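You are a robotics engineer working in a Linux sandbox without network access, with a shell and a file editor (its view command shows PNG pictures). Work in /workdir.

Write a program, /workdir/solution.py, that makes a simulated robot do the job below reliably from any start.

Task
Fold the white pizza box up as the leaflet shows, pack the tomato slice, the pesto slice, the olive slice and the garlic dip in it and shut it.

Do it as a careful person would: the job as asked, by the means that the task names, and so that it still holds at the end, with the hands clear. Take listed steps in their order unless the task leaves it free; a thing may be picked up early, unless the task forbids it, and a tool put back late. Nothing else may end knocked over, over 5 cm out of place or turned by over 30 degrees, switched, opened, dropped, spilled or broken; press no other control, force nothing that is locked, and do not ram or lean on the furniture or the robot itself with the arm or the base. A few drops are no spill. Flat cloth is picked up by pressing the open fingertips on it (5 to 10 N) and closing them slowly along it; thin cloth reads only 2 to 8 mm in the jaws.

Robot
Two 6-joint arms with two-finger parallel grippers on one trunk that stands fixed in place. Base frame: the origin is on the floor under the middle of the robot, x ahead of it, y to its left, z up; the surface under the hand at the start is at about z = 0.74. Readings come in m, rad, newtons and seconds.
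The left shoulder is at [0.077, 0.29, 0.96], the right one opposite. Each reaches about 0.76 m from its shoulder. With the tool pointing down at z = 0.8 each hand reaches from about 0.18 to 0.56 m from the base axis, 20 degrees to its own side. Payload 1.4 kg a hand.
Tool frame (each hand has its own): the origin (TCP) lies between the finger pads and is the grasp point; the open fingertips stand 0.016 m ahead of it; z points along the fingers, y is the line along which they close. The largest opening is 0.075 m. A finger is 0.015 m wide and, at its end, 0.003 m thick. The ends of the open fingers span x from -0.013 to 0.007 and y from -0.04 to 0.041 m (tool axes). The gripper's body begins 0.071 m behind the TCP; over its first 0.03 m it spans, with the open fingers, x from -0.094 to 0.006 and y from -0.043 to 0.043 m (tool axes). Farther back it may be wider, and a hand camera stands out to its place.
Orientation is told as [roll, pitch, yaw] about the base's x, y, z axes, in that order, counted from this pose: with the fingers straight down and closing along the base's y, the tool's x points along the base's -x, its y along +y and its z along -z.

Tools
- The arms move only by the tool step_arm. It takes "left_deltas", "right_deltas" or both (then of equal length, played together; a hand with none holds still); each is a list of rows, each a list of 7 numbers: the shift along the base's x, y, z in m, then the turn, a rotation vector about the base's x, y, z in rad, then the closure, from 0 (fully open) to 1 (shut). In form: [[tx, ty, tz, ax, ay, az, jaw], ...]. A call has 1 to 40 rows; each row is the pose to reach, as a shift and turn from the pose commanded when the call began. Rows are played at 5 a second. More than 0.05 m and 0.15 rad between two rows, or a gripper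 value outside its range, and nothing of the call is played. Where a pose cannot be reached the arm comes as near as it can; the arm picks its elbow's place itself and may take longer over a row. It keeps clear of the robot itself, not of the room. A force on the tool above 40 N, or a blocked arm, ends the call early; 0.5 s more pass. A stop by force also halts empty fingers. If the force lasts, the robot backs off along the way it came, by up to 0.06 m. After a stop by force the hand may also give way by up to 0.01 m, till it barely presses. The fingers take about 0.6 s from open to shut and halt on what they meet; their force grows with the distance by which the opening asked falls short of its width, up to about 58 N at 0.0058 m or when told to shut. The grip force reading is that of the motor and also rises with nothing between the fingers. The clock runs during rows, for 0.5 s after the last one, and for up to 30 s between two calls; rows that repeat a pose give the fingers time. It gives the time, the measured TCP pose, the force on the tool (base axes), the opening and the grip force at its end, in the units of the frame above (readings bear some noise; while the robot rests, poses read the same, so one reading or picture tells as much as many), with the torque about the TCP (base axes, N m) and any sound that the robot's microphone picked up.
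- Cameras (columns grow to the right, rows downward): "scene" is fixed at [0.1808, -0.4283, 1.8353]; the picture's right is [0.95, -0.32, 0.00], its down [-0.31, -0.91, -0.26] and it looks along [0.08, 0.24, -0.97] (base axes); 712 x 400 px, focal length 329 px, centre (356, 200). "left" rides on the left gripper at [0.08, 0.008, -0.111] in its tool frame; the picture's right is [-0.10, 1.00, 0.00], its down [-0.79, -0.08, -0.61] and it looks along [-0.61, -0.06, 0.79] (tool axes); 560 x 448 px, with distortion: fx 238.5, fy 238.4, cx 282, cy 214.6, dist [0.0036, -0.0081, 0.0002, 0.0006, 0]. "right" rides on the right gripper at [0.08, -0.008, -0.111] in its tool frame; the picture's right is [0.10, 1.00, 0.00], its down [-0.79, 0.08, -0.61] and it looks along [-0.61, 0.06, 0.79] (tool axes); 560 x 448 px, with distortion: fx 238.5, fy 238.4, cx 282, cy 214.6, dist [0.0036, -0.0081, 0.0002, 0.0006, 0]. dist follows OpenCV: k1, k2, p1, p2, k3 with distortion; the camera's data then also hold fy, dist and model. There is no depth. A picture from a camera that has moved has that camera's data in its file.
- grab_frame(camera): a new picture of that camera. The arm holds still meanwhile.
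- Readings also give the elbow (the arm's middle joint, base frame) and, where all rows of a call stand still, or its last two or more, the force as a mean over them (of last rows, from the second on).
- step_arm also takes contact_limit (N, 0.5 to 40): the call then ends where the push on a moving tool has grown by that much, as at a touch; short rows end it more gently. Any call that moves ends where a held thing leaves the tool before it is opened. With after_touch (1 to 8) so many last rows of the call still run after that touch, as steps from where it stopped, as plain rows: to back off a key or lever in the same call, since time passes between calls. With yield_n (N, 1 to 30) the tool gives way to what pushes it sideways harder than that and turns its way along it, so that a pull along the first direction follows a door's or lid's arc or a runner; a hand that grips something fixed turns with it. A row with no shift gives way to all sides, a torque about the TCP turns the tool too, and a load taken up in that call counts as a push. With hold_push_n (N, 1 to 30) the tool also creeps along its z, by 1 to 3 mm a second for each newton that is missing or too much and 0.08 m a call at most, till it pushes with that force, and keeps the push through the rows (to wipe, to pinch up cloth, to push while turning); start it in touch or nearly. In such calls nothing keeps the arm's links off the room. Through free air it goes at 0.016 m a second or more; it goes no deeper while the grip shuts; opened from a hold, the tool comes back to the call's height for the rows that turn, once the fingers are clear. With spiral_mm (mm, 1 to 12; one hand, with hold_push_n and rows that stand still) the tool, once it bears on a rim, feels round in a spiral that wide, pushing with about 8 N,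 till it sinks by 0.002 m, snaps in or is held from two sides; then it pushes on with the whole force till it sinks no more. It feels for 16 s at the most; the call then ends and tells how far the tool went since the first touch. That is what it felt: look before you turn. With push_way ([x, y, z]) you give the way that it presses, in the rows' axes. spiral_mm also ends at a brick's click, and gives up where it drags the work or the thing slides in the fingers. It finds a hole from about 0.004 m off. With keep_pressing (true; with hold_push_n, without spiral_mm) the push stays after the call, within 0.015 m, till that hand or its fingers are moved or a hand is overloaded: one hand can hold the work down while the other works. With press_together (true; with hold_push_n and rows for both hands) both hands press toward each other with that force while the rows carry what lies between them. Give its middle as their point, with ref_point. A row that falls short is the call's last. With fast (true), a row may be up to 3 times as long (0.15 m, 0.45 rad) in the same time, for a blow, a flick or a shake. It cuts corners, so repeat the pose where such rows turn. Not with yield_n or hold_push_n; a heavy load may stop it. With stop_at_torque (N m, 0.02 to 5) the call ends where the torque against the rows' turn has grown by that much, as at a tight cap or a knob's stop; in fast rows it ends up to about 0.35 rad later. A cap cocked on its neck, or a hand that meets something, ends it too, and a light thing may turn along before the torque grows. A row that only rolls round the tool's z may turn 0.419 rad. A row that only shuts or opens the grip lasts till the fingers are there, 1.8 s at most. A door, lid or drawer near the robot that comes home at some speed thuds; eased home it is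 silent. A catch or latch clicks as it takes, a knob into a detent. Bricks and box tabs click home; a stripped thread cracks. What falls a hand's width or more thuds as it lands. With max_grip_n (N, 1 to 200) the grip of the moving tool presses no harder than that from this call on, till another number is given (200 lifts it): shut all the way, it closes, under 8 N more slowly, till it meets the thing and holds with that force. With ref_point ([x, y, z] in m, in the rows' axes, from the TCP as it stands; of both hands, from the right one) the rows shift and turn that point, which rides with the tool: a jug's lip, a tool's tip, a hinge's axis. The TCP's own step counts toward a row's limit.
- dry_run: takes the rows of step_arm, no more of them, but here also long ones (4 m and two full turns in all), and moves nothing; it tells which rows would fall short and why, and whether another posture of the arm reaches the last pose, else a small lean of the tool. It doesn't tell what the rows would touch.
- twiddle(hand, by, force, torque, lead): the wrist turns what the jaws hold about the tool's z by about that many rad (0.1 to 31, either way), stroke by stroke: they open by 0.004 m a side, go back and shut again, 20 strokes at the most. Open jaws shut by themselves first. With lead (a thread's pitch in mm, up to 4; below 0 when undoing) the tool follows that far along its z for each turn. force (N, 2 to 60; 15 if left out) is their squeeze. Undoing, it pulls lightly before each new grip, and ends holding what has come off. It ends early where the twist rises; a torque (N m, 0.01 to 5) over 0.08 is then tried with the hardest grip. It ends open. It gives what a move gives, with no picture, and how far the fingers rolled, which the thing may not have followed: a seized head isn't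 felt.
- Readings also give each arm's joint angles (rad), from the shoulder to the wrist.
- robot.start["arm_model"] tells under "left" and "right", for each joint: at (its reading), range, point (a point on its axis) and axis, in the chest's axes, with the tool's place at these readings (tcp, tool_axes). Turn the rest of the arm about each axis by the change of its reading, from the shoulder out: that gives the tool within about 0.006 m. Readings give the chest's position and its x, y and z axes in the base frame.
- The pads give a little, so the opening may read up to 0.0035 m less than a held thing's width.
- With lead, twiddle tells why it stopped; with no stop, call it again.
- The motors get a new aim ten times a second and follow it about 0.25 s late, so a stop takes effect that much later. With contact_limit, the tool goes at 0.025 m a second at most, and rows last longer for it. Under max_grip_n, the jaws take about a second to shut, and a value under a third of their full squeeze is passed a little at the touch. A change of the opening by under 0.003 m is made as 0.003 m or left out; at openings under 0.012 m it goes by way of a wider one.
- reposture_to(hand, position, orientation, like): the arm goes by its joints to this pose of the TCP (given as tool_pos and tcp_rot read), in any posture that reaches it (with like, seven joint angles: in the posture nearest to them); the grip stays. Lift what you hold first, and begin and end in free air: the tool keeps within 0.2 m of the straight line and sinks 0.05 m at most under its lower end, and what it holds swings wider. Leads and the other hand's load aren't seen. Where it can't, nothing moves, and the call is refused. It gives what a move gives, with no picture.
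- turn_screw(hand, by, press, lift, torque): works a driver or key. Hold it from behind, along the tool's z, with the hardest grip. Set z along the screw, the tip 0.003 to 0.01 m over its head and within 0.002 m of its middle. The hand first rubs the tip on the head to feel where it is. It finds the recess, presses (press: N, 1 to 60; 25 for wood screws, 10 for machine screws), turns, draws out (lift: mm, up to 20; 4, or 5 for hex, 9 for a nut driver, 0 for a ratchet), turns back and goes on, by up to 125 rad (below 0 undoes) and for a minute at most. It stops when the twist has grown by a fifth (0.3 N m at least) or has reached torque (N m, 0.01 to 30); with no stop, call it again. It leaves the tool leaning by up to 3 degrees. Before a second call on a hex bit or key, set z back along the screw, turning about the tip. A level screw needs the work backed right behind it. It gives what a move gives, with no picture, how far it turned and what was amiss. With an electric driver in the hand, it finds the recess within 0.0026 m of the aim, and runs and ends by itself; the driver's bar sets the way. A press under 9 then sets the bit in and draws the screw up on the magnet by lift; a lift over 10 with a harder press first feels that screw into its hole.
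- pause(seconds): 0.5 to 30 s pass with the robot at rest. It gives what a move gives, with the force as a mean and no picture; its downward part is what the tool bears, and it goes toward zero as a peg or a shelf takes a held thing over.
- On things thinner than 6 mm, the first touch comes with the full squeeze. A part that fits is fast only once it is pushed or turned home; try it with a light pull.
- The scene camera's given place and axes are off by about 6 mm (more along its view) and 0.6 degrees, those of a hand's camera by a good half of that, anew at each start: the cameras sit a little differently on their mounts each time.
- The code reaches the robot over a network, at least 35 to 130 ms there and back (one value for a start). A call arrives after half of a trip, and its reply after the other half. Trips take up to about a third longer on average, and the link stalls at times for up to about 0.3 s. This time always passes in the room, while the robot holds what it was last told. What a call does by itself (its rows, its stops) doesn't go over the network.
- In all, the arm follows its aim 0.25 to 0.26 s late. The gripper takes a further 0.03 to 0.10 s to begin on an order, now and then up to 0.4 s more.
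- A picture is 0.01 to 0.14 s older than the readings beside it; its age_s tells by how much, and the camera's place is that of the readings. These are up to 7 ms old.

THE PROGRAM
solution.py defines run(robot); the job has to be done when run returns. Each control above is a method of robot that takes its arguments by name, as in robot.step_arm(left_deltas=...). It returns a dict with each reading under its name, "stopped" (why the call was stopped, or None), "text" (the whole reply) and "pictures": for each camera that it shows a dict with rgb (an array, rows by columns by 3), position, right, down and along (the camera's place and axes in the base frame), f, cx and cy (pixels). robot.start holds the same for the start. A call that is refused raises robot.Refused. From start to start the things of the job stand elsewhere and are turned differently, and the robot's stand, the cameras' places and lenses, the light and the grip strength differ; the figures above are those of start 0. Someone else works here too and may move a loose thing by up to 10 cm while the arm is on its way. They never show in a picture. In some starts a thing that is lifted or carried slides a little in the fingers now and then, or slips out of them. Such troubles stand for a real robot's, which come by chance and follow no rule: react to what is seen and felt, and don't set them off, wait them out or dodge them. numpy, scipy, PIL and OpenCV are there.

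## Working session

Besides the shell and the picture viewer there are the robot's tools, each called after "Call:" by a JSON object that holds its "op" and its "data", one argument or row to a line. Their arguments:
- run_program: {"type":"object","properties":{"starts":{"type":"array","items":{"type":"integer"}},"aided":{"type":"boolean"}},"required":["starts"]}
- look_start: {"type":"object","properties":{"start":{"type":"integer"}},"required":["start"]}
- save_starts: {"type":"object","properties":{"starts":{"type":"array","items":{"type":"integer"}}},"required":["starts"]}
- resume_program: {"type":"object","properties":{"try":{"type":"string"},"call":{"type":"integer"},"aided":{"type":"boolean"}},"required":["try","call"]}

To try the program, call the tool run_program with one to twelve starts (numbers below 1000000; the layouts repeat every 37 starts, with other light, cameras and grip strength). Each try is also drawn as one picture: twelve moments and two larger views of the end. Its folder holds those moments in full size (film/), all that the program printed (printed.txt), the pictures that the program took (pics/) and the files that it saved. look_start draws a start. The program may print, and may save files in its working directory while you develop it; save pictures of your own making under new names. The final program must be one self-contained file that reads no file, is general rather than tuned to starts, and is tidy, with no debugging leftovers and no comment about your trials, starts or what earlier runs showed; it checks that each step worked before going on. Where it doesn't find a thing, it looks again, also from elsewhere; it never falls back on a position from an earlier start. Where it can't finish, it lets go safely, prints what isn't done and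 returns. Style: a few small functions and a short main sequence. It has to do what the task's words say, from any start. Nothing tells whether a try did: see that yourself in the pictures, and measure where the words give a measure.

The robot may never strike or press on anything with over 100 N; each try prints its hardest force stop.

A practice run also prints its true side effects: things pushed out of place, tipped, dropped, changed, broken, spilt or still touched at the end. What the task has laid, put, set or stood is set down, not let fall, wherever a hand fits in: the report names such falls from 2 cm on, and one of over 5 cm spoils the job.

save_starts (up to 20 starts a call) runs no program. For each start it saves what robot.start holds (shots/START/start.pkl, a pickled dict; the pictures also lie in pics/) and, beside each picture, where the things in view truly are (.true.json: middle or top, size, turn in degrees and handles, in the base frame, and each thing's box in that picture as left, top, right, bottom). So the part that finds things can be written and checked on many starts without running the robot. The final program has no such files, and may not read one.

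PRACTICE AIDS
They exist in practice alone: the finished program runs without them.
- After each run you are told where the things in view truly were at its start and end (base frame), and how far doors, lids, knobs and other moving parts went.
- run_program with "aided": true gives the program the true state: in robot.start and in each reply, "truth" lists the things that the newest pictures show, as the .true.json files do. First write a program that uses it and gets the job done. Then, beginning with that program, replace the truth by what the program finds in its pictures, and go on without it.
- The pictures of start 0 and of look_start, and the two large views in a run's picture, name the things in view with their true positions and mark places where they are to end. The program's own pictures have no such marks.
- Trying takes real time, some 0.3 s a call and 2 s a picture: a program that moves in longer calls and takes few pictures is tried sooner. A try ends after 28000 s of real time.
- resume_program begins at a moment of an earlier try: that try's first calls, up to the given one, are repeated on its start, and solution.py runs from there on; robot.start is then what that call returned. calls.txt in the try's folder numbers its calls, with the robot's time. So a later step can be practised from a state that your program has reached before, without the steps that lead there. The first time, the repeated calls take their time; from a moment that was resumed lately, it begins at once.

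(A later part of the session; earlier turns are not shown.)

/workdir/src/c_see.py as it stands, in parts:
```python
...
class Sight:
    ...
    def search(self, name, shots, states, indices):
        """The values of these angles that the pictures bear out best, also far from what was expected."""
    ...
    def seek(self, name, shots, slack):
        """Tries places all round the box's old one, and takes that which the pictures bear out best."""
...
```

View /workdir/v/m.png

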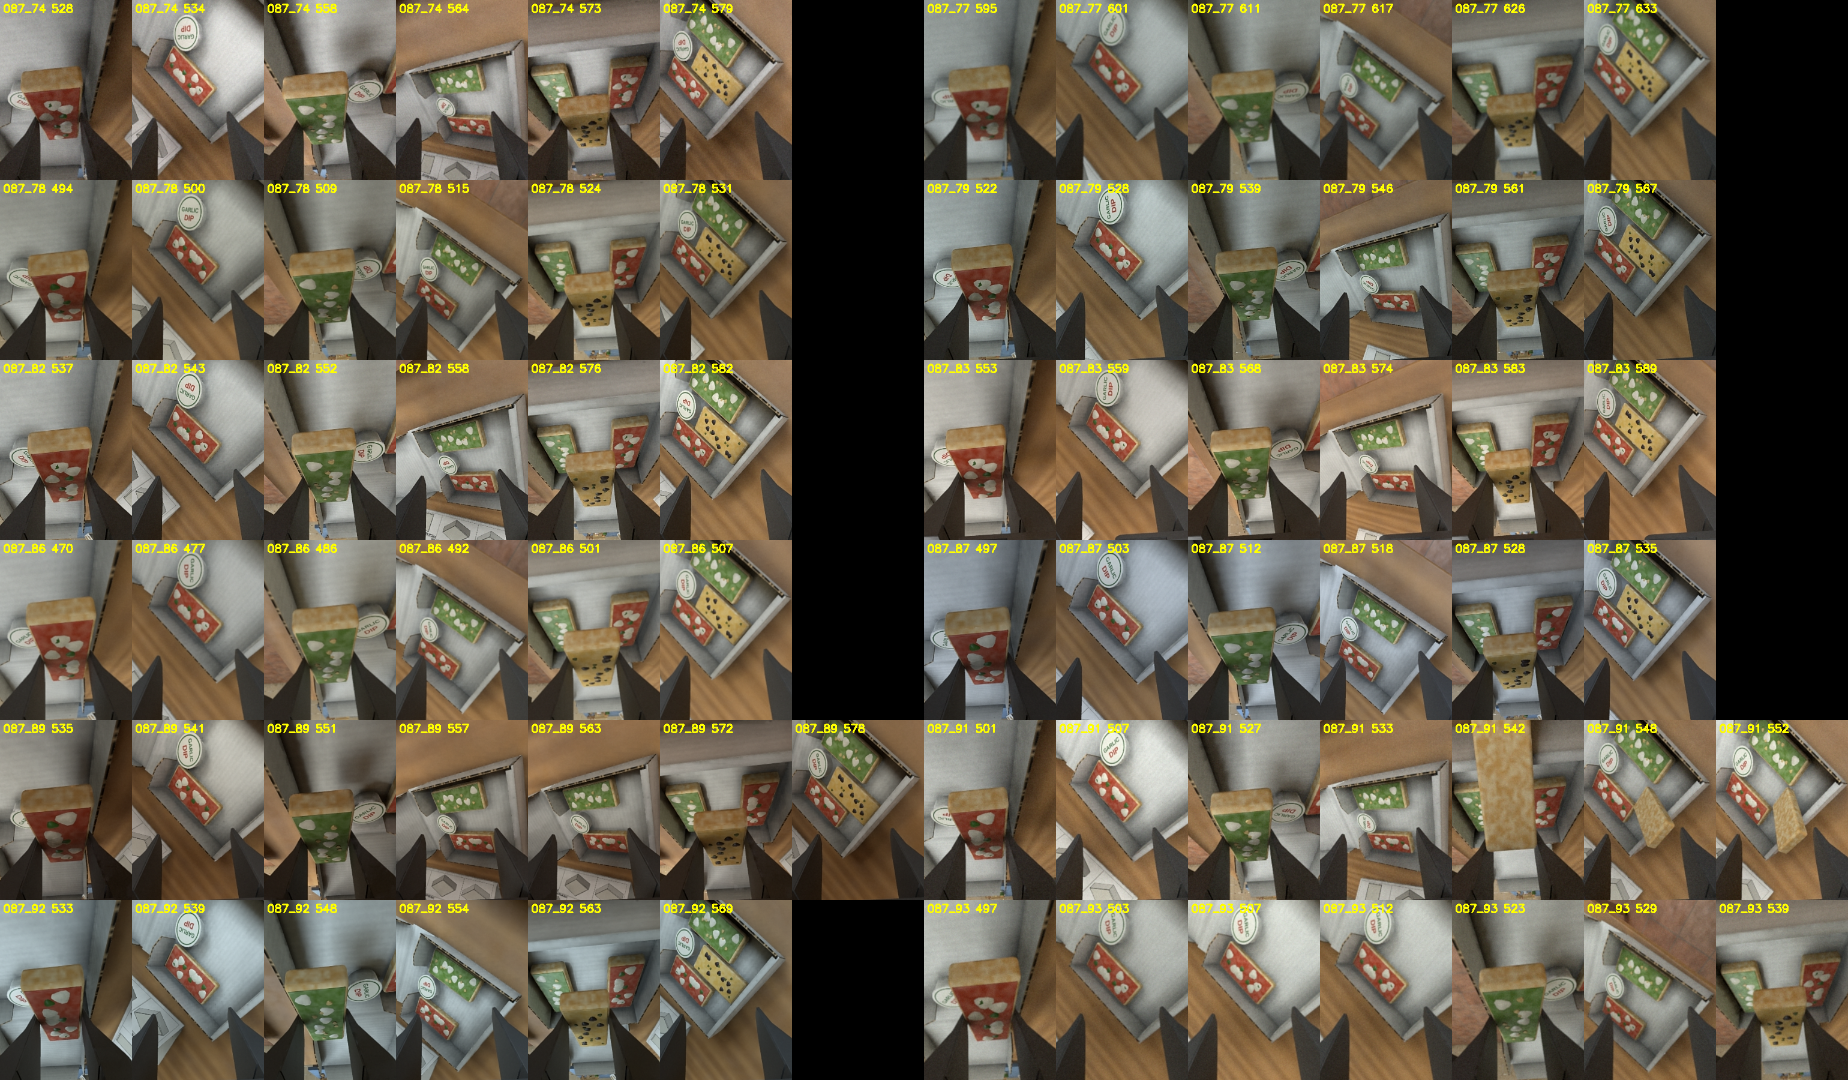

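```bash
cd /workdir; cat > t36.py <<'E'
import re,glob
n=0
for d in sorted(glob.glob('runs/0[678]*_start*')):
    try: t=open(d+'/printed.txt').read()
    except: continue
    t=re.sub(r'\{see[^}]*\} ','',t); t=re.sub(r' +seek.*\n','',t)
    L=t.split('\n')
    for i,l in enumerate(L[:-1]):
        m=re.search(r'(\w\w\w) \S+ moved [^m]*\((\S+, \S+, \S+)\) gap (\S+)$',l)
        if m:
            n+=1
            if not L[i+1].startswith('down') : print(d[5:],m[1],m[2],m[3],'->',L[i+1][:170])
            else:
                k=re.match(r'down (\S+)/(\S+)',L[i+1])
                if abs(float(k[1])-float(m[3].split('/')[0]))>0.35: print(d[5:],m[1],m[2],m[3],'~>',L[i+1][:110])
print(n)
E
python3 t36.py
```

```text
065_start0 oli 15, 0, 0 19/4 -> oli 0.17 moved [-3.1  2.6] err [-5.9  3.2] (15, 0, 0) gap 43/4
065_start0 oli 15, 0, 0 43/4 -> slid [50.6 48.4  0. ] [ 49.2  46.4 179. ] | g12/0 F1,-1,0 box356,-254,-25 
065_start0 tom 15, 0, 0 42/5 -> == clear call 68 t 172
065_start12 oli 15, 0, 0 44/3 -> gar 0.42 moved [ 5.2 -2.5] err [-1.5  1.3] (15, 0, 0) gap 50/6
065_start12 gar 15, 0, 0 50/6 -> pes 0.08 moved [ 4.2 -3.2] err [-3.1  3.8] (15, 0, 0) gap 44/2
065_start12 pes 15, 0, 0 44/2 -> tom 0.10 moved [-2.2  0.3] err [-4.3  4.5] (15, 0, 0) gap 43/4
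065_start12 tom 15, 0, 0 43/4 -> == clear call 77 t 196
065_start3 pes 15, 0, 0 43/3 -> oli 0.18 moved [-1.5 -0.5] err [-0.  -1.8] (15, 0, 0) gap 43/3
065_start3 oli 15, 0, 0 43/3 -> tom 0.13 moved [-1.1 -1.3] err [ 1.4 -3.2] (15, 0, 0) gap 43/3
065_start3 tom 15, 0, 0 43/3 -> == clear call 58 t 148
067_start1 oli 15, 0, 0 42/5 -> tom 0.12 moved [-1.4  0.1] err [1.6 2.1] tom 0.11 moved [1. 1.] err [2.6 3.2] (-15, 0, 0) gap 44/3
067_start1 tom -15, 0, 0 44/3 -> == clear call 59 t 142
067_start12 oli 15, 0, 0 41/6 -> gar 0.44 moved [ 5.6 -3.3] err [-1.4  0.6] gar 0.44 moved [-0.4  0.2] err [-1.8  0.8] (15, 0, 0) gap 50/5
067_start12 gar 15, 0, 0 50/5 -> pes 0.04 moved [ -7.7 -71.7] err [-3.  3.] pes 0.08 moved [-1.4  1.6] err [-4.5  4.6] pes 0.07 moved [0.1 0.3] err [-4.3  4.9] (15, 0, 0) gap 44/3
067_start12 pes 15, 0, 0 44/3 -> tom 0.10 moved [-3.2  0.6] err [-4.6  4.1] tom 0.10 moved [ 0.2 -0.1] err [-4.4  4. ] (15, 0, 0) gap 42/4
067_start12 tom 15, 0, 0 42/4 -> == clear call 87 t 202
067_start14 tom 15, 0, 0 44/3 -> gar 0.46 moved [-0.1  1.3] err [6.5 6.3] gar 0.27 moved [-0.7 -0.5] err [5.8 5.7] (15, 0, 0) gap 50/6
067_start14 gar 15, 0, 0 50/6 -> pes 0.07 moved [-3.5  1.4] err [ 6.1 11.1] pes -0.05 moved [0.2 1.8] err [ 6.2 12.8] pes 0.08 moved [-2.8 -1.1] err [6.4 9.6] pes -0.03 moved [-0.1  1.8] err [ 6.4 11.4] 
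067_start19 oli 42, -15, 0 43/4 -> pes 0.12 moved [-1.6  2.2] err [-0.8  2.7] pes 0.12 moved [-0.6  0.9] err [-1.5  3.6] (15, 0, 0) gap 44/3
067_start19 pes 15, 0, 0 44/3 -> gar 0.43 moved [0.3 1.4] err [-0.6  3.2] gar 0.28 moved [0.2 0.2] err [-0.4  3.5] (15, 0, 0) gap 50/3
067_start19 gar 15, 0, 0 50/3 -> == clear call 65 t 150
067_start19 gar 30, 0, 0 50/6 ->   in box -0.33 pull [-112.9   -7.5] true [  0 -69  14  43   0]
067_start2 tom -15, -15, 0 42/5 -> Not finished: the left arm does not reach [544. 267. 821.]
067_start3 pes 15, 0, 0 43/4 -> oli 0.18 moved [-2.4 -0.5] err [-0.1 -2.8] oli 0.17 moved [-0.  -0.2] err [-0.2 -3. ] (15, 0, 0) gap 44/3
067_start3 oli 15, 0, 0 44/3 -> tom 0.12 moved [-0.6 -2. ] err [ 1.7 -4. ] tom 0.13 moved [-0.3 -0.5] err [ 1.4 -4.5] (15, 0, 0) gap 43/4
067_start3 tom 15, 0, 0 43/4 -> == clear call 65 t 156
067_start5 gar 15, 0, 0 50/4 -> == clear call 50 t 136
072_start0 oli 15, 0, 0 43/4 -> slid [50.5 48.5  0. ] [ 48.9  46.1 181. ] | g12/0 F2,-2,-1 box356,-254,-25 
072_start0 tom 15, 0, 0 43/4 -> == clear_table call 65 t 170
072_start0 gar 30, 0, 0 51/4 ->   in box 0.35 pull [-1.5 -0.4] true [  2 -67  14 -53   0]
072_start0 tom 30, 0, 0 43/3 ->   in box 0.26 pull [2.8 0.2] true [ 51 -27  12   0   0]
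072_start0 pes -15, 0, 0 40/7 -> pes 0.26 moved [-1.6  1. ] err [-3.6  2. ] pes 0.26 moved [-0.1 -0.8] err [-3.7  1.2] (30, 0, 0) gap 42/5
072_start0 pes 30, 0, 0 42/5 ->   in box 0.30 pull [ 0.7 -1.1] true [-56 -26  12   1   0]
072_start0 oli 30, -24, 0 44/3 ->   in box 0.27 pull [-0.9  3.9] true [ 1 17 12  1  0]
072_start1 oli 15, 0, 0 44/3 -> tom 0.22 moved [ 0.5 -0.2] err [-0.8  1.6] tom 0.23 moved [0.3 0.3] err [-0.4  1.9] (-15, 0, 0) gap 42/5
072_start1 tom -15, 0, 0 42/5 -> == clear_table call 59 t 151
072_start1 gar 30, 0, 0 51/3 ->   in box 0.32 pull [-0.6  1.5] true [ -1 -70  14  50   0]
072_start1 tom 30, 0, 0 43/4 ->   in box 0.27 pull [0.8 0.8] true [ 53 -28  12  -2   0]
072_start1 pes 30, 0, 0 41/5 ->   in box 0.31 pull [-0.5  1.6] true [-55 -28  12   1   0]
072_start1 oli 30, -24, 0 43/3 ->   in box 0.23 pull [-1.1  0.3] true [ 1 19 12  0  0]
072_start10 pes 15, 0, 0 44/3 -> tom 0.26 moved [-0.3  0.5] err [-10.4   4.7] tom 0.26 moved [1.1 2.8] err [-9.3  7.5] (15, 0, 0) gap 45/2
072_start10 tom 15, 0, 0 45/2 -> [! 59  10 (left hand): LEFT] tom 0.28 moved [-1.1 -4. ] err [-13.2   4. ] tom 0.29 moved [-0.3 -0.4] err [-13.6   3.5] (15, 0, 0) gap 42/5
072_start10 tom 15, 0, 0 42/5 -> oli 0.23 moved [-0.5  1.1] err [-13.5   7.9] oli 0.21 moved [-0.2  1.7] err [-13.6   9.6] (15, 0, 0) gap 43/4
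072_start10 oli 15, 0, 0 43/4 -> gar 0.25 moved [2.7 3.4] err [-6.8  2.9] gar 0.18 moved [-0.6  0.2] err [-7.4  3.1] (42, -15, 0) gap 45/7
072_start10 gar 42, -15, 0 45/7 -> == clear_table call 98 t 230
072_start10 gar 30, 0, 0 50/5 ->   in box 0.32 pull [ 0.3 -4.1] true [  0 -64  14 -14   0]
072_start10 tom 30, 0, 0 42/5 ->   in box 0.28 pull [-0.   1.1] true [ 55 -28  12   0   0]
072_start10 pes 30, 0, 0 43/4 ->   in box 0.30 pull [-1.5 -5.2] true [-54 -22  12   1   0]
072_start10 oli 30, -24, 0 44/2 ->   in box 0.24 pull [-0.9 -1.6] true [ 0 21 12  1  0]
072_start14 tom 15, 0, 0 44/2 -> gar 0.28 moved [1.6 1.3] err [6.1 5.9] gar 0.24 moved [ 1.6 -0.1] err [7.6 5.8] (15, 0, 0) gap 50/7
072_start14 gar 15, 0, 0 50/7 -> pes 0.23 moved [-1.8  2.8] err [ 5.  11.2] pes 0.18 moved [1.6 1.6] err [ 6.6 12.8] (42, 0, 0) gap 41/5
072_start14 pes 42, 0, 0 41/5 -> slid [-69.2  10.5   0. ] [-70.4  -3.6   1. ] | g12/0 F3,-1,-1 box434,-385,-5 
072_start14 oli 0, -15, 0 44/2 -> [! 105  6 (left hand): LEFT] oli 0.20 moved [-0.5 -0.3] err [ 2.3 11.3] oli 0.12 moved [-1.  -0.3] err [ 1.3 11. ] (15, 0, 0) gap 45/2
072_start14 oli 15, 0, 0 45/2 -> == clear_table call 122 t 322
072_start15 gar 15, 0, 0 50/6 -> pes 0.27 moved [ 1.7 -0.9] err [-14.7   0.2] pes 0.27 moved [-0.1  0.8] err [-14.7   1. ] (0, 0, 0) gap 42/5
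072_start15 pes 0, 0, 0 42/5 -> oli 0.25 moved [-3.2  0.7] err [-16.9   3.8] oli 0.21 moved [-0.6  0.1] err [-17.6   3.9] (15, 0, 0) gap 42/4
072_start15 oli 15, 0, 0 42/4 -> == clear_table call 69 t 177
072_start15 gar 30, 0, 0 50/3 -> [! 530  11 (left hand): LEFT] gar 0.29 moved [-1.4 -1.5] err [-16.7   4.7] gar 0.24 moved [-0.1 -1.3] err [-16.8   3.4] (30, 0, 0) gap 50/6
072_start15 gar 30, 0, 0 50/6 ->   in box 0.34 pull [-1.8 -0.1] true [  0 -68  14  35   0]
072_start15 tom -15, 0, 0 43/3 -> tom 0.31 moved [ 1.8 -4.2] err [-18.2   1.8] tom 0.32 moved [-0.5 -2.2] err [-18.6  -0.4] (30, 0, 0) gap 44/3
072_start15 tom 30, 0, 0 44/3 ->   in box 0.27 pull [ 0.4 -2.7] true [ 53 -24  12   0   0]
072_start15 pes 30, 0, 0 44/2 -> [! 583  6 (left hand): LEFT] pes 0.31 moved [-0.3 -1.9] err [-17.2   6.7] pes 0.30 moved [-0.3 -1.6] err [-17.5   5.1] (30, 0, 0) gap 44/3
072_start15 pes 30, 0, 0 44/3 ->   in box 0.29 pull [-2.4 -2.4] true [-55 -24  12   0   0]
072_start15 oli 30, -24, 0 43/3 ->   in box 0.25 pull [-0.8 -0.5] true [-1 20 12  0  0]
072_start2 tom -15, -15, 0 43/3 -> gar 0.27 moved [-1.  -2.6] err [-8.2 -4.9] gar 0.24 moved [-0.4  0.7] err [-8.6 -4.2] (15, 0, 0) gap 50/6
072_start2 gar 15, 0, 0 50/6 -> oli 0.22 moved [ 1.1 -0. ] err [-10.   -3.5] oli 0.20 moved [-0.6 -0.1] err [-10.6  -3.6] (15, 0, 0) gap 43/3
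072_start2 oli 15, 0, 0 43/3 -> == clear_table call 78 t 188
072_start2 gar 30, 0, 0 50/6 ->   in box 0.34 pull [ 0.9 -2. ] true [ -1 -66  14 -50   0]
072_start2 tom 30, 0, 0 43/3 ->   in box 0.27 pull [ 2.3 -2.5] true [ 52 -24  12   0   0]
072_start2 pes 15, 0, 0 44/2 -> pes 0.29 moved [-3.2  0.5] err [-9.2 -4.5] pes 0.29 moved [0.1 0.6] err [-9.1 -4. ] (30, 0, 0) gap 45/3
072_start2 pes 30, 0, 0 45/3 ->   in box 0.29 pull [ 2.9 -2.4] true [-58 -24  12   0   0]
072_start2 oli 30, -24, 0 43/4 ->   in box 0.27 pull [-0.4 -1.8] true [ 0 22 12  1  0]
072_start3 pes 15, 0, 0 44/2 -> tom 0.28 moved [ 0.  -1.7] err [ 0.5 -3. ] tom 0.27 moved [-0.3 -0.5] err [ 0.2 -3.6] (15, 0, 0) gap 44/3
072_start3 tom 15, 0, 0 44/3 -> == clear_table call 56 t 134
072_start4 gar 15, 0, 0 50/2 -> oli 0.14 moved [-6.2 -2.6] err [-1.   0.3] oli 0.10 moved [0.3 0.1] err [-0.7  0.4] (30, 0, 0) gap 42/4
072_start4 oli 30, 0, 0 42/4 -> pes 0.15 moved [ 34.6 -81. ] err [13.7 13.1] pes 0.27 moved [-11.4 -11. ] err [2.3 2.1] pes 0.27 moved [ 0.1 -0.4] err [2.4 1.7] pes 0.27 moved [-0.7  0.3] err [1.7 2.1] 
072_start4 pes 15, 0, 0 44/2 -> tom 0.23 moved [-6.1  0.3] err [-1.  -0.7] tom 0.23 moved [-1.3  0.9] err [-2.3  0.1] (15, 0, 0) gap 43/4
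072_start4 tom 15, 0, 0 43/4 -> == clear_table call 76 t 177
072_start4 gar 30, 0, 0 50/3 ->   in box 0.33 pull [ 0.3 -0.9] true [ -1 -67  14 -59   0]
072_start4 tom 30, 0, 0 42/4 ->   in box 0.25 pull [ 0.4 -0.9] true [ 53 -25  12   0   0]
072_start4 pes 30, 0, 0 43/4 ->   in box 0.27 pull [-1.2  1.2] true [-54 -28  12   0   0]
072_start4 oli 30, -24, 0 42/5 ->   in box 0.26 pull [-1.   2.3] true [ 1 18 12  0  0]
072_start6 oli 30, 0, 0 43/4 -> gar 0.25 moved [-1.2 -0.4] err [12.  -6.7] gar 0.24 moved [-0.  -0.6] err [12.  -7.4] (15, 0, 0) gap 50/2
072_start6 gar 15, 0, 0 50/2 -> tom 0.26 moved [2.4 2.5] err [10.7 -3.9] tom 0.28 moved [0.5 0.1] err [11.2 -3.9] (15, 0, 0) gap 39/6
072_start6 tom 15, 0, 0 39/6 -> == clear_table call 67 t 152
072_start9 oli 42, 0, 0 43/4 -> gar 0.26 moved [ 1.9 -0. ] err [6. 2.] gar 0.25 moved [ 0.2 -0.4] err [6.2 1.6] (15, 0, 0) gap 50/7
072_start9 gar 15, 0, 0 50/7 -> pes 0.00 moved [ 86.7 -28.4] err [4.  1.9] tom 0.23 moved [ 0.3 -0.6] err [5.8 0.7] tom 0.22 moved [-0.2 -0. ] err [5.6 0.7] (15, 0, 0) gap 43/3
072_start9 tom 15, 0, 0 43/3 -> == clear_table call 68 t 171
072_start9 gar 30, 0, 0 49/7 ->   in box 0.32 pull [-0.5 -1.9] true [ -1 -67  14  21   0]
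072_start9 tom 30, 0, 0 42/5 ->   in box 0.25 pull [-0.4  0.6] true [ 55 -29  12   0   0]
072_start9 pes 30, 0, 0 44/2 -> [! 611  6 (left hand): LEFT] pes 0.22 moved [-1.   2.2] err [3.5 4.5] pes 0.16 moved [-1.   0.3] err [2.5 4.7] (30, 0, 0) gap 41/5
072_start9 pes 30, 0, 0 41/5 ->   in box 0.28 pull [1.8 0.4] true [-57 -28  11   0   0]
072_start9 oli 30, -24, 0 42/4 ->   in box 0.22 pull [-5.3 14.3] true [ 0 14 23 -1 11]
073_start0 oli 15, 0, 0 43/4 -> slid [50.7 48.3  0. ] [ 48.9  44.8 181. ] | g12/0 F-1,0,-2 box356,-254,-25 
073_start0 tom 15, 0, 0 44/3 -> == clear_table call 65 t 169
073_start0 gar 30, 0, 0 50/7 ->   in box 0.34 pull [-1.8 -2.2] true [  1 -66  14 -53   0]
073_start0 tom 30, 0, 0 44/3 ->   in box 0.25 pull [2.8 0.7] true [ 51 -29  12   0   0]
073_start0 pes -15, 0, 0 42/5 -> pes 0.26 moved [-0.6 -0.4] err [-3.6  2.6] pes 0.25 moved [-0.1 -0.8] err [-3.7  1.8] (30, 0, 0) gap 44/2
073_start0 pes 30, 0, 0 44/2 ->   in box 0.30 pull [-1.1 -0.3] true [-54 -27  12   1   0]
073_start0 oli 30, -24, 0 45/2 ->   in box 0.20 pull [-6.8 13.5] true [ 2 13 23  0 11]
073_start10 pes 15, 0, 0 41/7 -> tom 0.26 moved [-0.3 -0. ] err [-10.2   5.1] tom 0.26 moved [1.  2.1] err [-9.3  7.3] (15, 0, 0) gap 45/2
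073_start10 tom 15, 0, 0 45/2 -> oli 0.27 moved [0.1 0.1] err [-13.3   8.1] oli 0.25 moved [-0.6  2.4] err [-13.9  10.6] (15, 0, 0) gap 44/3
073_start10 oli 15, 0, 0 44/3 -> gar 0.23 moved [0.3 2.1] err [-8.7  1.9] gar 0.21 moved [1.4 1.6] err [-7.4  3.5] (42, -15, 0) gap 46/7
073_start10 gar 42, -15, 0 46/7 -> == clear_table call 90 t 212
073_start10 gar 30, 0, 0 50/4 -> [! 577  8 (left hand): LEFT] gar 0.23 moved [-0.7 -2.4] err [-12.5  10. ] gar 0.19 moved [-0.8  0.6] err [-13.2  10.6] (30, 0, 0) gap 51/5
073_start10 gar 30, 0, 0 51/5 ->   in box 0.32 pull [ 1.3 -2.7] true [ -2 -65  14 -17   0]
073_start10 tom 30, 0, 0 44/2 ->   in box 0.28 pull [ 0.1 -0.4] true [ 54 -26  12   1   0]
073_start10 pes 30, 0, 0 43/3 ->   in box 0.31 pull [-1.9 -5.9] true [-54 -20  12   1   0]
073_start10 oli 30, -24, 0 43/4 ->   in box 0.20 pull [-4.4 13.9] true [-1 14 23  1 11]
073_start11 pes 15, 0, 0 43/4 -> gar 0.27 moved [-1.5  0.2] err [-7.7 -3.5] gar 0.21 moved [-0.2 -0.4] err [-8.  -3.9] (30, 0, 0) gap 50/6
073_start11 gar 30, 0, 0 50/6 -> tom 0.26 moved [-0.6  0.9] err [-6.9 -2.6] tom 0.26 moved [0.5 0. ] err [-6.4 -2.6] (15, 0, 0) gap 43/4
073_start11 tom 15, 0, 0 43/4 -> oli 0.25 moved [0.2 1.3] err [-7.9  0.2] oli 0.25 moved [ 0.1 -0.1] err [-7.9  0. ] (15, 0, 0) gap 42/4
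073_start11 oli 15, 0, 0 42/4 -> == clear_table call 85 t 208
073_start11 gar 30, 0, 0 50/7 ->   in box 0.32 pull [ 0.  -0.9] true [ -3 -68  14 -32   0]
073_start11 tom 30, 0, 0 43/3 ->   in box 0.28 pull [3.1 0.7] true [ 51 -29  12   0   0]
073_start11 pes 30, 0, 0 44/2 ->   in box 0.30 pull [ 1.2 -0.5] true [-56 -27  12   1   0]
073_start11 oli 30, -24, 0 44/3 ->   in box 0.26 pull [-0.2  0.3] true [-1 18 12  0  0]
073_start12 oli 15, 0, 0 40/6 -> gar 0.29 moved [ 2.4 -3.2] err [-1.9  1.8] gar 0.27 moved [-0.1 -0.7] err [-2.   1.2] (15, 0, 0) gap 50/7
073_start12 gar 15, 0, 0 50/7 -> pes 0.21 moved [ 3.4 -1.2] err [-4.2  4.9] pes 0.21 moved [-0.  -1.4] err [-4.2  3.5] (15, 0, 0) gap 41/5
073_start12 pes 15, 0, 0 41/5 -> tom 0.20 moved [-2.7 -0.3] err [-6.2  3.4] tom 0.18 moved [-0.5  0.2] err [-6.7  3.5] (15, 0, 0) gap 41/5
073_start12 tom 15, 0, 0 41/5 -> == clear_table call 85 t 212
073_start12 gar 30, 0, 0 50/6 ->   in box 0.32 pull [-2.3 -2.7] true [  2 -65  14  17   0]
073_start12 tom 30, 0, 0 40/6 ->   in box 0.21 pull [ 1.2 -0.3] true [ 53 -27  12   0   0]
073_start12 pes 30, 0, 0 45/3 ->   in box 0.26 pull [-0.  1.] true [-55 -28  12   1   0]
073_start12 oli 30, -24, 0 41/4 ->   in box 0.24 pull [0.1 2.6] true [ 0 18 12  0  0]
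073_start13 oli 42, 0, 0 41/5 -> pes -0.05 moved [-12.7  68.8] err [-9.5 -2.4] pes 0.27 moved [-1.9  0.8] err [-10.2  -2.7] pes 0.27 moved [-0.3 -0.4] err [-10.6  -3. ] (15, 0, 0) gap 42/5
073_start13 pes 15, 0, 0 42/5 -> tom 0.26 moved [2.  1.1] err [-10.4  -1.6] tom 0.26 moved [-0.5  0.3] err [-10.8  -1.3] (15, 0, 0) gap 45/2
073_start13 tom 15, 0, 0 45/2 -> == clear_table call 71 t 174
073_start13 gar 30, 0, 0 50/7 ->   in box 0.31 pull [0.  0.8] true [  0 -69  14  65   0]
073_start13 tom 30, 0, 0 43/4 ->   in box 0.26 pull [-0.7 -1.9] true [ 56 -25  12   0   0]
073_start13 pes 30, 0, 0 44/3 ->   in box 0.27 pull [ 0.8 -1.4] true [-56 -25  12  -1   0]
073_start13 oli 30, -24, 0 43/4 ->   in box 0.19 pull [-0.2  2.4] true [ 0 17 12  0  0]
073_start14 tom 15, 0, 0 40/7 -> gar 0.27 moved [1.2 1.4] err [6.4 5.4] gar 0.23 moved [1.4 0.4] err [7.8 5.8] (15, 0, 0) gap 50/6
073_start14 gar 15, 0, 0 50/6 -> pes 0.23 moved [-3.   0.1] err [ 5.1 11. ] pes 0.14 moved [-4.1  3.3] err [ 1.  14.3] (42, 0, 0) gap 44/2
073_start14 pes 42, 0, 0 44/2 -> slid [-69.2  10.3   0. ] [-69.6  -3.2   1. ] | g13/0 F0,-1,-1 box434,-385,-5 
073_start14 oli 15, 0, 8 45/2 -> == clear_table call 110 t 284
073_start15 gar 15, 0, 0 50/6 -> pes 0.27 moved [1.6 0.3] err [-14.7   0.2] pes 0.27 moved [0.3 0.9] err [-14.4   1.1] (0, 0, 0) gap 44/3
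073_start15 pes 0, 0, 0 44/3 -> oli 0.29 moved [-2.5  1.2] err [-15.4   3.2] oli 0.28 moved [-1.4  0. ] err [-16.9   3.3] (15, 0, 0) gap 44/2
073_start15 oli 15, 0, 0 44/2 -> == clear_table call 70 t 184
073_start15 gar 30, 0, 0 50/2 -> [! 521  6 (left hand): LEFT] gar 0.30 moved [ 0.  -2.2] err [-17.1   4.6] gar 0.25 moved [-0.7 -1.8] err [-17.8   2.8] (30, 0, 0) gap 50/2
< truncated lines 141-219 >
...] err [-9.5 -3.4] oli 0.26 moved [-1.5 -0.1] err [-11.1  -3.6] (15, 0, 0) gap 44/2
074_start2 oli 15, 0, 0 44/2 -> == clear_table call 79 t 191
074_start2 gar 30, 0, 0 50/3 ->   in box 0.33 pull [ 2.4 -1.7] true [ -1 -70  14 -50   0]
074_start2 tom 30, 0, 0 43/4 ->   in box 0.25 pull [-1.1 -1.8] true [ 56 -25  12   0   0]
074_start2 pes 25, 0, 0 44/3 ->   in box 0.30 pull [-1.3 -1. ] true [-53 -26  12   1   0]
074_start2 oli 30, -24, 0 44/3 ->   in box 0.21 pull [ 0.  -1.8] true [-2 21 12  1  0]
074_start37 oli 15, 0, 0 43/3 -> slid [50.7 48.2  0. ] [ 50.3  45.6 180. ] | g12/0 F1,0,-1 box356,-254,-25 
074_start37 tom 15, 0, 0 45/2 -> == clear_table call 63 t 171
074_start37 gar 30, 0, 0 50/6 ->   in box 0.35 pull [-0.8 -1.8] true [  1 -69  14 -53   0]
074_start37 tom 30, 0, 0 44/3 ->   in box 0.28 pull [2.7 1.9] true [ 51 -30  12   0   0]
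074_start37 pes -15, 0, 0 44/3 -> pes 0.31 moved [ 1.3 -2.7] err [-2.7 -0.7] pes 0.32 moved [-0.  -2.3] err [-2.7 -2.9] (30, 0, 0) gap 45/2
074_start37 pes 30, 0, 0 45/2 ->   in box 0.31 pull [-1.6 -3.9] true [-55 -24  12   0   0]
074_start37 oli 30, -24, 0 43/3 ->   in box 0.25 pull [-0.5 -3.7] true [ 0 24 12  1  0]
074_start38 oli 15, 0, 0 41/5 -> tom 0.23 moved [0.7 0. ] err [-0.6  1.9] tom 0.24 moved [ 0.3 -0.1] err [-0.2  1.8] (-15, 0, 0) gap 44/2
074_start38 tom -15, 0, 0 44/2 -> == clear_table call 59 t 152
074_start38 gar 30, 0, 0 50/4 ->   in box 0.31 pull [0.9 2. ] true [ -1 -72  14  51   0]
074_start38 tom 30, 0, 0 43/3 ->   in box 0.26 pull [4.7 1.4] true [ 51 -28  12   0   0]
074_start38 pes 30, 0, 0 44/3 ->   in box 0.30 pull [0.6 1.1] true [-55 -29  12   1   0]
074_start38 oli 30, -24, 0 42/5 ->   in box 0.26 pull [ 1.1 -1.4] true [-1 21 12  0  0]
074_start41 gar 15, 0, 0 50/2 -> oli 0.27 moved [-8.4 -2.9] err [-2.1  0.9] oli 0.26 moved [-0.8  0.2] err [-2.9  1.1] (30, 0, 0) gap 41/6
074_start41 oli 30, 0, 0 41/6 -> pes 0.01 moved [22.5 88.3] err [2.6 4.6] tom 0.26 moved [-3.8  2.1] err [-0.4  1.6] tom 0.26 moved [-0.4  0.2] err [-0.8  1.8] (15, 0, 0) gap 43/3
074_start41 tom 15, 0, 0 43/3 -> == clear_table call 67 t 155
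074_start41 gar 30, 0, 0 50/6 ->   in box 0.33 pull [-0.9 -2.2] true [  1 -68  14 -59   0]
074_start41 tom 30, 0, 0 45/2 ->   in box 0.28 pull [ 0.9 -2. ] true [ 54 -25  12   0   0]
074_start41 pes 30, 0, 0 43/4 ->   in box 0.30 pull [ 0.4 -1.6] true [-55 -26  12   1   0]
074_start41 oli 30, -24, 0 43/4 ->   in box 0.28 pull [-2.4  1.1] true [ 3 18 12  1  0]
074_start46 oli 42, 0, 0 44/3 -> gar 0.27 moved [ 0.  -1.5] err [4.3 1.3] gar 0.22 moved [ 0.8 -0.9] err [5.1 0.5] (15, 0, 0) gap 50/7
074_start46 gar 15, 0, 0 50/7 -> pes 0.25 moved [-0.3 -1.2] err [2.5 0.7] pes 0.20 moved [ 0.7 -0.1] err [3.2 0.6] (15, 0, 0) gap 43/4
074_start46 pes 15, 0, 0 43/4 -> tom 0.23 moved [ 0.5 -0.2] err [4.9 0.8] tom 0.21 moved [1.1 0.6] err [6.  1.4] (15, 0, 0) gap 44/3
074_start46 tom 15, 0, 0 44/3 -> == clear_table call 80 t 194
074_start46 gar 30, 0, 0 50/4 -> [! 522  5 (left hand): LEFT] gar 0.25 moved [-1.4 -1. ] err [4. 3.] gar 0.20 moved [ 0.2 -0.8] err [4.2 2.2] (30, 0, 0) gap 50/6
074_start46 gar 30, 0, 0 50/6 ->   in box 0.34 pull [-0.3 -0.9] true [  0 -69  14  27   0]
074_start46 tom 30, 0, 0 44/3 ->   in box 0.26 pull [-0.1  2. ] true [ 54 -29  12   1   0]
074_start46 pes 30, 0, 0 45/2 -> [! 567  5 (left hand): LEFT]   in box 0.30 pull [-12.5   4.6] true [-42 -32  11  -3   0]
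074_start46 oli 30, -24, 0 44/3 ->   in box 0.27 pull [-1.6  3. ] true [ 1 17 12  1  0]
074_start52 gar 15, 0, 0 50/7 -> pes 0.28 moved [-0.2  0.7] err [-15.1   1.4] pes 0.28 moved [-0.2  0.6] err [-15.2   2. ] (0, 0, 0) gap 43/3
074_start52 pes 0, 0, 0 43/3 -> oli 0.28 moved [-1.1  0.9] err [-13.8   3.9] oli 0.28 moved [-1.5  0.4] err [-15.3   4.3] (15, 0, 0) gap 44/2
074_start52 oli 15, 0, 0 44/2 -> == clear_table call 69 t 187
074_start52 gar 30, 0, 0 50/7 ->   in box 0.34 pull [-0.5 -3.9] true [  1 -66  14  44   0]
074_start52 tom -15, 0, 0 43/3 -> tom 0.32 moved [ 0.3 -2.8] err [-19.7   3.2] tom 0.33 moved [-0.5 -2.7] err [-20.1   0.5] (30, 0, 0) gap 44/3
074_start52 tom 30, 0, 0 44/3 ->   in box 0.27 pull [ 0.3 -5.5] true [ 55 -22  12   0   0]
074_start52 pes 30, 0, 0 43/3 ->   in box 0.31 pull [-0.9 -2.7] true [-53 -24  12   1   0]
074_start52 oli 30, -24, 0 43/4 ->   in box 0.24 pull [-0.8 -2.3] true [ 1 22 12  0  0]
074_start7 pes 15, 0, 0 44/2 -> [! 47  8 (left hand): LEFT] pes 0.25 moved [ 0.3 -1.2] err [9.7 3.5] pes 0.24 moved [-0. -1.] err [9.7 2.5] (15, 0, 0) gap 43/4
074_start7 pes 15, 0, 0 43/4 -> tom 0.24 moved [0.6 0.2] err [10.3  2.5] tom 0.24 moved [0.  0.4] err [10.3  2.9] (15, 0, 0) gap 43/4
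074_start7 tom 15, 0, 0 43/4 -> oli 0.17 moved [-7.1  5.1] err [ 5.9 12.8] oli 0.19 moved [  4.  -10.5] err [9.9 2.3] oli 0.25 moved [-0.4 -3. ] err [ 9.5 -0.7] oli 0.18 moved [-2.5 -5.4] err [ 7.  -6.1
074_start7 oli 42, 0, 0 40/6 -> gar 0.24 moved [1.5 1.5] err [10.9  4.6] gar 0.17 moved [0.8 0.6] err [11.7  5.2] (15, 0, 0) gap 50/5
074_start7 gar 15, 0, 0 50/5 -> == clear_table call 99 t 223
074_start7 gar 30, 0, 0 50/6 ->   in box 0.33 pull [ 1.4 -2.3] true [ -2 -68  14  28   0]
074_start7 tom 30, 0, 0 44/3 ->   in box 0.26 pull [-0.2 -0.1] true [ 55 -27  12   2   0]
074_start7 pes 30, 0, 0 42/5 ->   in box 0.30 pull [0.5 1. ] true [-55 -28  12   1   0]
074_start7 oli 30, -24, 0 44/2 ->   in box 0.27 pull [-2.4 -4.1] true [ 0 24 12  0  0]
074_start8 oli 15, 0, 0 41/6 -> pes 0.28 moved [ 1.2 -0.5] err [4.4 0.5] pes 0.27 moved [-0.5 -0.6] err [ 3.9 -0.1] (15, 0, 0) gap 41/5
074_start8 pes 15, 0, 0 41/5 -> == clear_table call 54 t 133
074_start8 gar 30, 0, 0 50/6 ->   in box 0.32 pull [-2.  -0.8] true [  1 -69  14 -79   0]
074_start8 tom 30, 0, 0 42/6 ->   in box 0.28 pull [-0.6  0.5] true [ 55 -28  12   0   0]
074_start8 pes 30, 0, 0 45/2 ->   in box 0.30 pull [-1.5 -0.5] true [-52 -26  12   0   0]
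074_start8 oli 30, -24, 0 45/2 -> [! 533  4 (left hand): LEFT]  in box -0.28 pull [ -16.5 -142.2] true [ 16 159   8  11   0]
074_start8 oli 30, -24, 0 41/2 ->   in box 0.18 pull [-1.6 -0.2] true [ 0 19 11  1  0]
075_start13 oli 42, 0, 0 44/3 -> pes 0.27 moved [-2.  -0.9] err [-10.7  -4. ] pes 0.27 moved [ 0.  -0.3] err [-10.7  -4.3] (15, 0, 0) gap 43/3
075_start13 pes 15, 0, 0 43/3 -> tom 0.26 moved [1.2 0.6] err [-11.   -2.1] tom 0.26 moved [0.9 1.1] err [-10.1  -1. ] (15, 0, 0) gap 42/5
075_start13 tom 15, 0, 0 42/5 -> oli G2 45.3/2.0 ¦ up 41.2/5.1 w50 t47 z48 ¦ swing 41.2/5.3 w50 t48 z49 ¦ [! 79  3 (left hand): LEFT] down 4.6/1.3 w50 t0 z6 ¦ off 57.5/0.1 w50 t0 z7 ¦ 
075_start18 pes -15, 15, 8 43/4 -> gar 0.26 moved [ 0.8 -1.7] err [ 3.8 -3.1] gar 0.23 moved [-0.5  0.6] err [ 3.4 -2.4] (15, 0, 0) gap 50/7
075_start18 gar 15, 0, 0 50/7 -> oli 0.28 moved [-2.   0.1] err [ 2.9 -1.6] oli 0.22 moved [-1.2  0.1] err [ 1.7 -1.5] (15, 0, 0) gap 43/3
075_start18 oli 15, 0, 0 43/3 -> tom 0.23 moved [ 2.2 -1.3] err [ 2.5 -2.2] tom 0.14 moved [ 1.3 -0.3] err [ 3.8 -2.6] (0, 0, 0) gap 41/6
075_start18 tom 0, 0, 0 41/6 -> oli G2 45.6/1.9 ¦ up 45.6/1.5 w50 t40 z53 ¦ swing 45.6/1.1 w50 t41 z53 ¦ down 45.6/0.9 w50 t0 z9 ¦ off 57.5/0.1 w50 t0 z9 ¦ 
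075_start2 tom -15, -15, 0 44/2 -> gar 0.28 moved [-1.2 -3.5] err [-8.4 -5.6] gar 0.26 moved [-0.3  0. ] err [-8.6 -5.6] (15, 0, 0) gap 50/6
075_start2 gar 15, 0, 0 50/6 -> oli 0.28 moved [-1.9 -0.3] err [-10.2  -3.8] oli 0.27 moved [-0.6  0.2] err [-10.8  -3.6] (15, 0, 0) gap 44/3
075_start2 oli 15, 0, 0 44/3 -> oli G2 42.8/3.8 ¦ up 42.8/3.6 w50 t0 z78 ¦ swing 42.8/3.3 w50 t0 z81 ¦ down 42.8/4.0 w50 t0 z9 ¦ off 57.8/0.0 w50 t0 z9 ¦ 
075_start8 oli 15, 0, 0 44/3 -> pes 0.27 moved [ 1.  -0.6] err [4.4 0.3] pes 0.28 moved [0.1 0.1] err [4.5 0.4] (15, 0, 0) gap 41/5
075_start8 pes 15, 0, 0 41/5 -> oli G2 46.2/1.2 ¦ up 46.2/0.8 w50 t50 z50 ¦ [! 63  3 (left hand): LEFT] swing 29.1/0.2 w50 t0 z9 ¦ down 0.0/16.4 w50 t0 z7 ¦ off 57.7/0.0 w50 t0 z8 ¦ 
076_start13 tom 15, 0, 0 42.3/4.0 -> oli (30, -24, 0) 41.5 7 [! 59  8 (left hand): LEFT] G 40.7/5.8 ¦ up 40.7/5.9 w50 t1 z65 ¦ down 40.7/5.9 ¦ off 57.7/0.1 w50 t0 z9 ¦ 
076_start14 tom 15, 0, 0 40.6/6.3 -> gar 0.26 moved [1.7 1.1] err [6.8 5. ] gar 0.22 moved [0.8 1.2] err [7.6 6.2] (15, 0, 0) gap 49.9/6.7
076_start14 gar 15, 0, 0 49.9/6.7 -> pes 0.24 moved [-2.6 -1. ] err [ 5.8 10.3] pes 0.16 moved [-2.5  2. ] err [ 3.3 12.3] [! 82  12 (left hand): LEFT] (42, 0, 0) gap 39.4/8.2
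076_start14 pes 42, 0, 0 39.4/8.2 -> pes 0.22 moved [-0.5 -0.4] err [5.  9.2] pes 0.19 moved [-1.7  2.4] err [ 3.2 11.6] [! 92  9 (left hand): LEFT] (30, 0, 0) gap 41.5/4.3
076_start14 pes 30, 0, 0 41.5/4.3 -> slid [-69.2  10.2   0. ] [-69.5  -4.5  -2. ] | g12/0 F4,-1,-1 box434,-385,-5 
076_start14 oli 0, 0, 0 39.8/7.9 -> oli (30, -24, 0) 41.5 7 [! 122  8 (left hand): LEFT] G 41.1/1.3 ¦ up 41.1/0.6 w50 t36 z41 ¦ down 41.1/1.3 ¦ off 58.0/0.0 w50 t0 z9 ¦ 
076_start18 pes -15, 15, 8 41.4/6.1 -> oli 0.27 moved [-2.4  1.9] err [ 2.8 -0. ] oli 0.20 moved [-1.1 -0.1] err [ 1.7 -0.1] [! 51  9 (left hand): LEFT] (15, 0, 0) gap 39.5/6.9
076_start18 oli 15, 0, 0 39.5/6.9 -> tom 0.23 moved [ 1.9 -1.4] err [ 2.8 -2.1] tom 0.17 moved [ 0.  -0.6] err [ 2.9 -2.7] [! 61  10 (left hand): LEFT] (0, 0, 0) gap 39.7/5.5
076_start18 tom 0, 0, 0 39.7/5.5 -> tom 0.16 moved [ 3.4 -0.9] err [ 4.2 -2.6] tom 0.08 moved [1.3 0.1] err [ 5.5 -2.5] [! 71  8 (left hand): LEFT] (15, 0, 0) gap 40.5/5.0
076_start18 tom 15, 0, 0 40.5/5.0 -> oli 0.28 moved [ 0.1 -2.3] err [ 3.5 -1.3] oli 0.26 moved [-0.4  0.1] err [ 3.1 -1.2] (15, 0, 0) gap 41.8/2.4
076_start18 oli 15, 0, 0 41.8/2.4 -> gar 0.27 moved [ 0.6 -1.1] err [ 3.1 -2.8] gar 0.26 moved [-0.3 -0.1] err [ 2.9 -2.9] (15, 0, 0) gap 50.2/7.3
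076_start18 gar 15, 0, 0 50.2/7.3 -> oli (30, -24, 0) 41.5 7 [! 105  10 (left hand): LEFT] G 40.3/3.8 ¦ up 40.3/4.2 w50 t1 z68 ¦ down 40.3/4.1 ¦ off 58.4/0.1 w50 t0 z9 ¦ 
077_start19 oli 42, -15, 0 43.0/3.6 -> pes 0.25 moved [-0.   0.5] err [-2.1  2.8] pes 0.25 moved [-0.1  1.4] err [-2.2  4.2] (15, 0, 0) gap 42.9/3.5
077_start19 pes 15, 0, 0 42.9/3.5 -> gar 0.25 moved [0.7 0.4] err [-0.4  2.9] gar 0.28 moved [0.1 0.1] err [-0.3  2.9] (15, 0, 0) gap 50.5/3.1
077_start19 gar 15, 0, 0 50.5/3.1 -> tom A  43.1/3.3 ¦  42.8/3.9 ¦ [! 78  3 (left hand): LEFT]  41.6/5.2 ¦  43.2/3.4 ¦  42.8/3.8 ¦ [! 87  2 (left hand): LEFT]  41.5/4.9 ¦  43.1/3.3 ¦  42.8/3.6 ¦ [! 96  2 (le
077_start2 tom -15, -15, 0 41.5/5.3 -> gar 0.27 moved [-1.7 -2.3] err [-8.5 -5.3] gar 0.27 moved [-0.3  0. ] err [-8.8 -5.3] (15, 0, 0) gap 50.5/3.4
077_start2 gar 15, 0, 0 50.5/3.4 -> oli 0.27 moved [-1.8  1. ] err [-10.5  -3.4] oli 0.27 moved [0.3 1.3] err [-10.2  -2.1] (15, 0, 0) gap 42.8/3.7
077_start2 oli 15, 0, 0 42.8/3.7 -> tom A [! 87  3 (left hand): LEFT]  41.5/5.3 ¦  43.0/3.3 ¦ [! 93  2 (left hand): LEFT]  42.5/4.8 ¦  43.0/3.2 ¦  42.8/3.8 ¦ [! 102  3 (left hand): LEFT]  41.3/5.6 ¦  43.0/3
077_start8 oli 15, 0, 0 40.6/6.4 -> pes 0.27 moved [ 0.4 -0.3] err [3.9 0.8] pes 0.28 moved [ 0.2 -0.1] err [4.  0.7] (15, 0, 0) gap 42.8/3.8
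077_start8 pes 15, 0, 0 42.8/3.8 -> tom A [! 61  1 (left hand): LEFT]  41.5/5.1 ¦ [! 64  2 (left hand): LEFT]  42.2/4.6 ¦ [! 67  2 (left hand): LEFT]  41.2/5.2 ¦ [! 70  1 (left hand): LEFT]  41.2/5.3 ¦ [! 7
078_start14 tom 15, 0, 0 43.3/3.5 -> gar 0.28 moved [1.5 0.2] err [5.1 5.3] gar 0.23 moved [1.6 0.1] err [6.7 5.3] (15, 0, 0) gap 50.1/10.3
078_start14 gar 15, 0, 0 50.1/10.3 -> pes 0.20 moved [-4.2  3.2] err [ 3.1 13.6] pes 0.11 moved [-1.3  3.2] err [ 1.8 16.8] (42, 0, 0) gap 41.7/4.5
078_start14 pes 42, 0, 0 41.7/4.5 -> [! 86  19 (left hand): LEFT] slid [-62.8 -31.    0. ] [-63.9 -42.7   1. ] | g12/0 F0,0,-2 box434,-385,-5 
078_start14 oli 15, 0, 0 43.2/3.5 -> tom L1 -24 G 43.5/3.4 ¦ H 43.5/2.9 ¦ up 43.5/2.9 w50 t0 z81 ¦ down 43.5/2.5 ¦ off 57.4/0.0 w50 t0 z9 ¦ 
078_start18 pes -15, 15, 0 42.6/3.5 -> tom 0.24 moved [ 1.3 -1.9] err [ 1.8 -2.7] tom 0.19 moved [ 1.3 -0.3] err [ 3.2 -3.1] (0, 0, 0) gap 40.1/6.3
078_start18 tom 0, 0, 0 40.1/6.3 -> oli 0.29 moved [-1.3  1.6] err [ 3.7 -0.6] oli 0.23 moved [-0.9  0.2] err [ 2.8 -0.4] (15, 0, 0) gap 43.5/3.0
078_start18 oli 15, 0, 0 43.5/3.0 -> gar 0.26 moved [ 1.1 -1. ] err [ 3.5 -3. ] gar 0.26 moved [0.1 0.3] err [ 3.6 -2.7] (15, 0, 0) gap 50.2/7.0
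078_start18 gar 15, 0, 0 50.2/7.0 -> tom L1 -24 G 39.9/6.0 ¦ H 34.2/18.9 ¦ up 29.2/6.6 w50 t2 z79 ¦ down 29.8/5.9 ¦ off 58.0/0.0 w50 t0 z9 ¦ 
078_start19 gar 15, 0, 0 50.2/7.1 -> slid [-19.3 -67.3   0. ] [-12.7 -64.6  -1. ] | g12/0 F5,-1,-1 box459,-80,-24 
078_start19 pes 15, 0, 0 42.4/4.0 -> oli 0.28 moved [-1.7 -1.3] err [-0.3  3. ] oli 0.27 moved [1.3 1.5] err [1.  4.4] (42, 0, 0) gap 41.9/5.2
078_start19 oli 42, 0, 0 41.9/5.2 -> tom L1 -24 G 42.7/3.5 ¦ H 42.7/3.6 ¦ up 42.7/3.6 w50 t0 z78 ¦ down 42.7/3.7 ¦ off 57.7/0.0 w50 t0 z9 ¦ 
079_start14 tom 15, 0, 0 43.3/2.8 ~> down 42.8/3.8 gar 0.28 moved [1.6 1.7] err [6.8 5.4] gar 0.23 moved [ 0.  -1.4] err [6.8 4. ] (15, 0, 0) gap 4
079_start14 gar 30, 0, 0 50.3/6.9 -> gar 0.29 moved [-1.3 -1.1] err [3.2 5.5] gar 0.23 moved [ 0.3 -0.4] err [3.5 5.2] (30, 0, 0) gap 50.3/7.1
079_start14 oli 30, -24, 0 43.5/3.5 -> [! 674  3 (left hand): LEFT]   in box 0.23 pull [-3.9 -3.7] true [ 2 25 12  1  0]
079_start47 pes 30, 0, 0 40.3/6.4 -> pes 0.13 moved [ 3.1 -0.2] err [-10.5   3.1] pes 0.13 moved [0.4 0.8] err [-10.    3.9] (30, 0, 0) gap 34.3/6.7
079_start54 gar 15, 0, 0 50.5/5.5 ~> down 49.4/44.8 == clear_table call 71 t 182
079_start54 gar 30, 0, 0 50.5/5.8 ~> down 49.7/46.1   in box 0.34 pull [-0.6  0.1] true [  0 -71  14 -21   0]
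080_start54 gar 15, 0, 0 50.5/6.2 ~> down 49.4/46.4 == go
081_start14 pes 30, 0, 0 39.4/7.1 ~> down 43.0/2.7   in box 0.26 pull [0.8 1.4] true [-56 -29  12   1   0]
081_start40 gar 30, 0, 0 50.4/8.4 ~> down 50.0/8.0   in box 0.33 pull [-0.9 -1. ] true [  1 -69  14  13   0]
081_start40 oli 30, -24, 0 39.6/6.5 ~> down 42.8/2.6   in box 0.22 pull [-1.7  0.6] true [ 1 19 12  0  0]
081_start44 gar 15, 0, 0 50.0/7.3 -> gar 0.27 moved [1.1 1.3] err [8.8 3.5] gar 0.26 moved [0.1 0.2] err [8.9 3.7] (15, 0, 0) gap 50.5/7.3
081_start53 tom 15, 0, 0 43.6/2.7 -> tom 0.26 moved [0.5 2.1] err [ 0.9 -1.1] tom 0.27 moved [-1.   0.1] err [-0.1 -1. ] (15, 0, 0) gap 43.1/3.6
081_start54 gar 30, 0, 0 50.5/6.0 ~> down 49.7/45.7   in box 0.32 pull [-1.2 -1.7] true [  0 -69  14 -22   0]
087_start77 oli 15, 0, 0 42.1/4.3 -> gar 0.28 moved [ 3. -1.] err [ 1.2 -6.1] gar 0.25 moved [0.1 0.2] err [ 1.3 -5.8] (30, 0, 0) gap 50.2/10.6
087_start89 gar 15, 0, 0 50.2/6.1 ~> down 49.2/46.1 pes 0.26 moved [ 1.8 -0.1] err [-14.6   0.4] pes 0.27 moved [-0.1 -0.8] err [-14.7  -0.4] (0, 0
087_start91 oli 15, 0, 0 43.5/3.6 -> oli 0.26 moved [-1.5  1.7] err [-4.4  7.2] oli 0.23 moved [-0.5  0.2] err [-4.9  7.4] (15, 0, 0) gap 42.6/4.3
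087_start92 tom 0, 0, 0 41.8/4.7 -> tom 0.28 moved [-0.1 -0.4] err [ 3.3 -3.1] tom 0.28 moved [-0.1 -0.5] err [ 3.2 -3.6] (0, 0, 0) gap 42.6/3.9
087_start93 pes 15, 0, 0 42.9/4.0 -> pes 0.27 moved [0.5 0.3] err [-1.6  4. ] pes 0.27 moved [ 1.3 -1.3] err [-0.3  2.7] (15, 0, 0) gap 43.3/3.8
606
```

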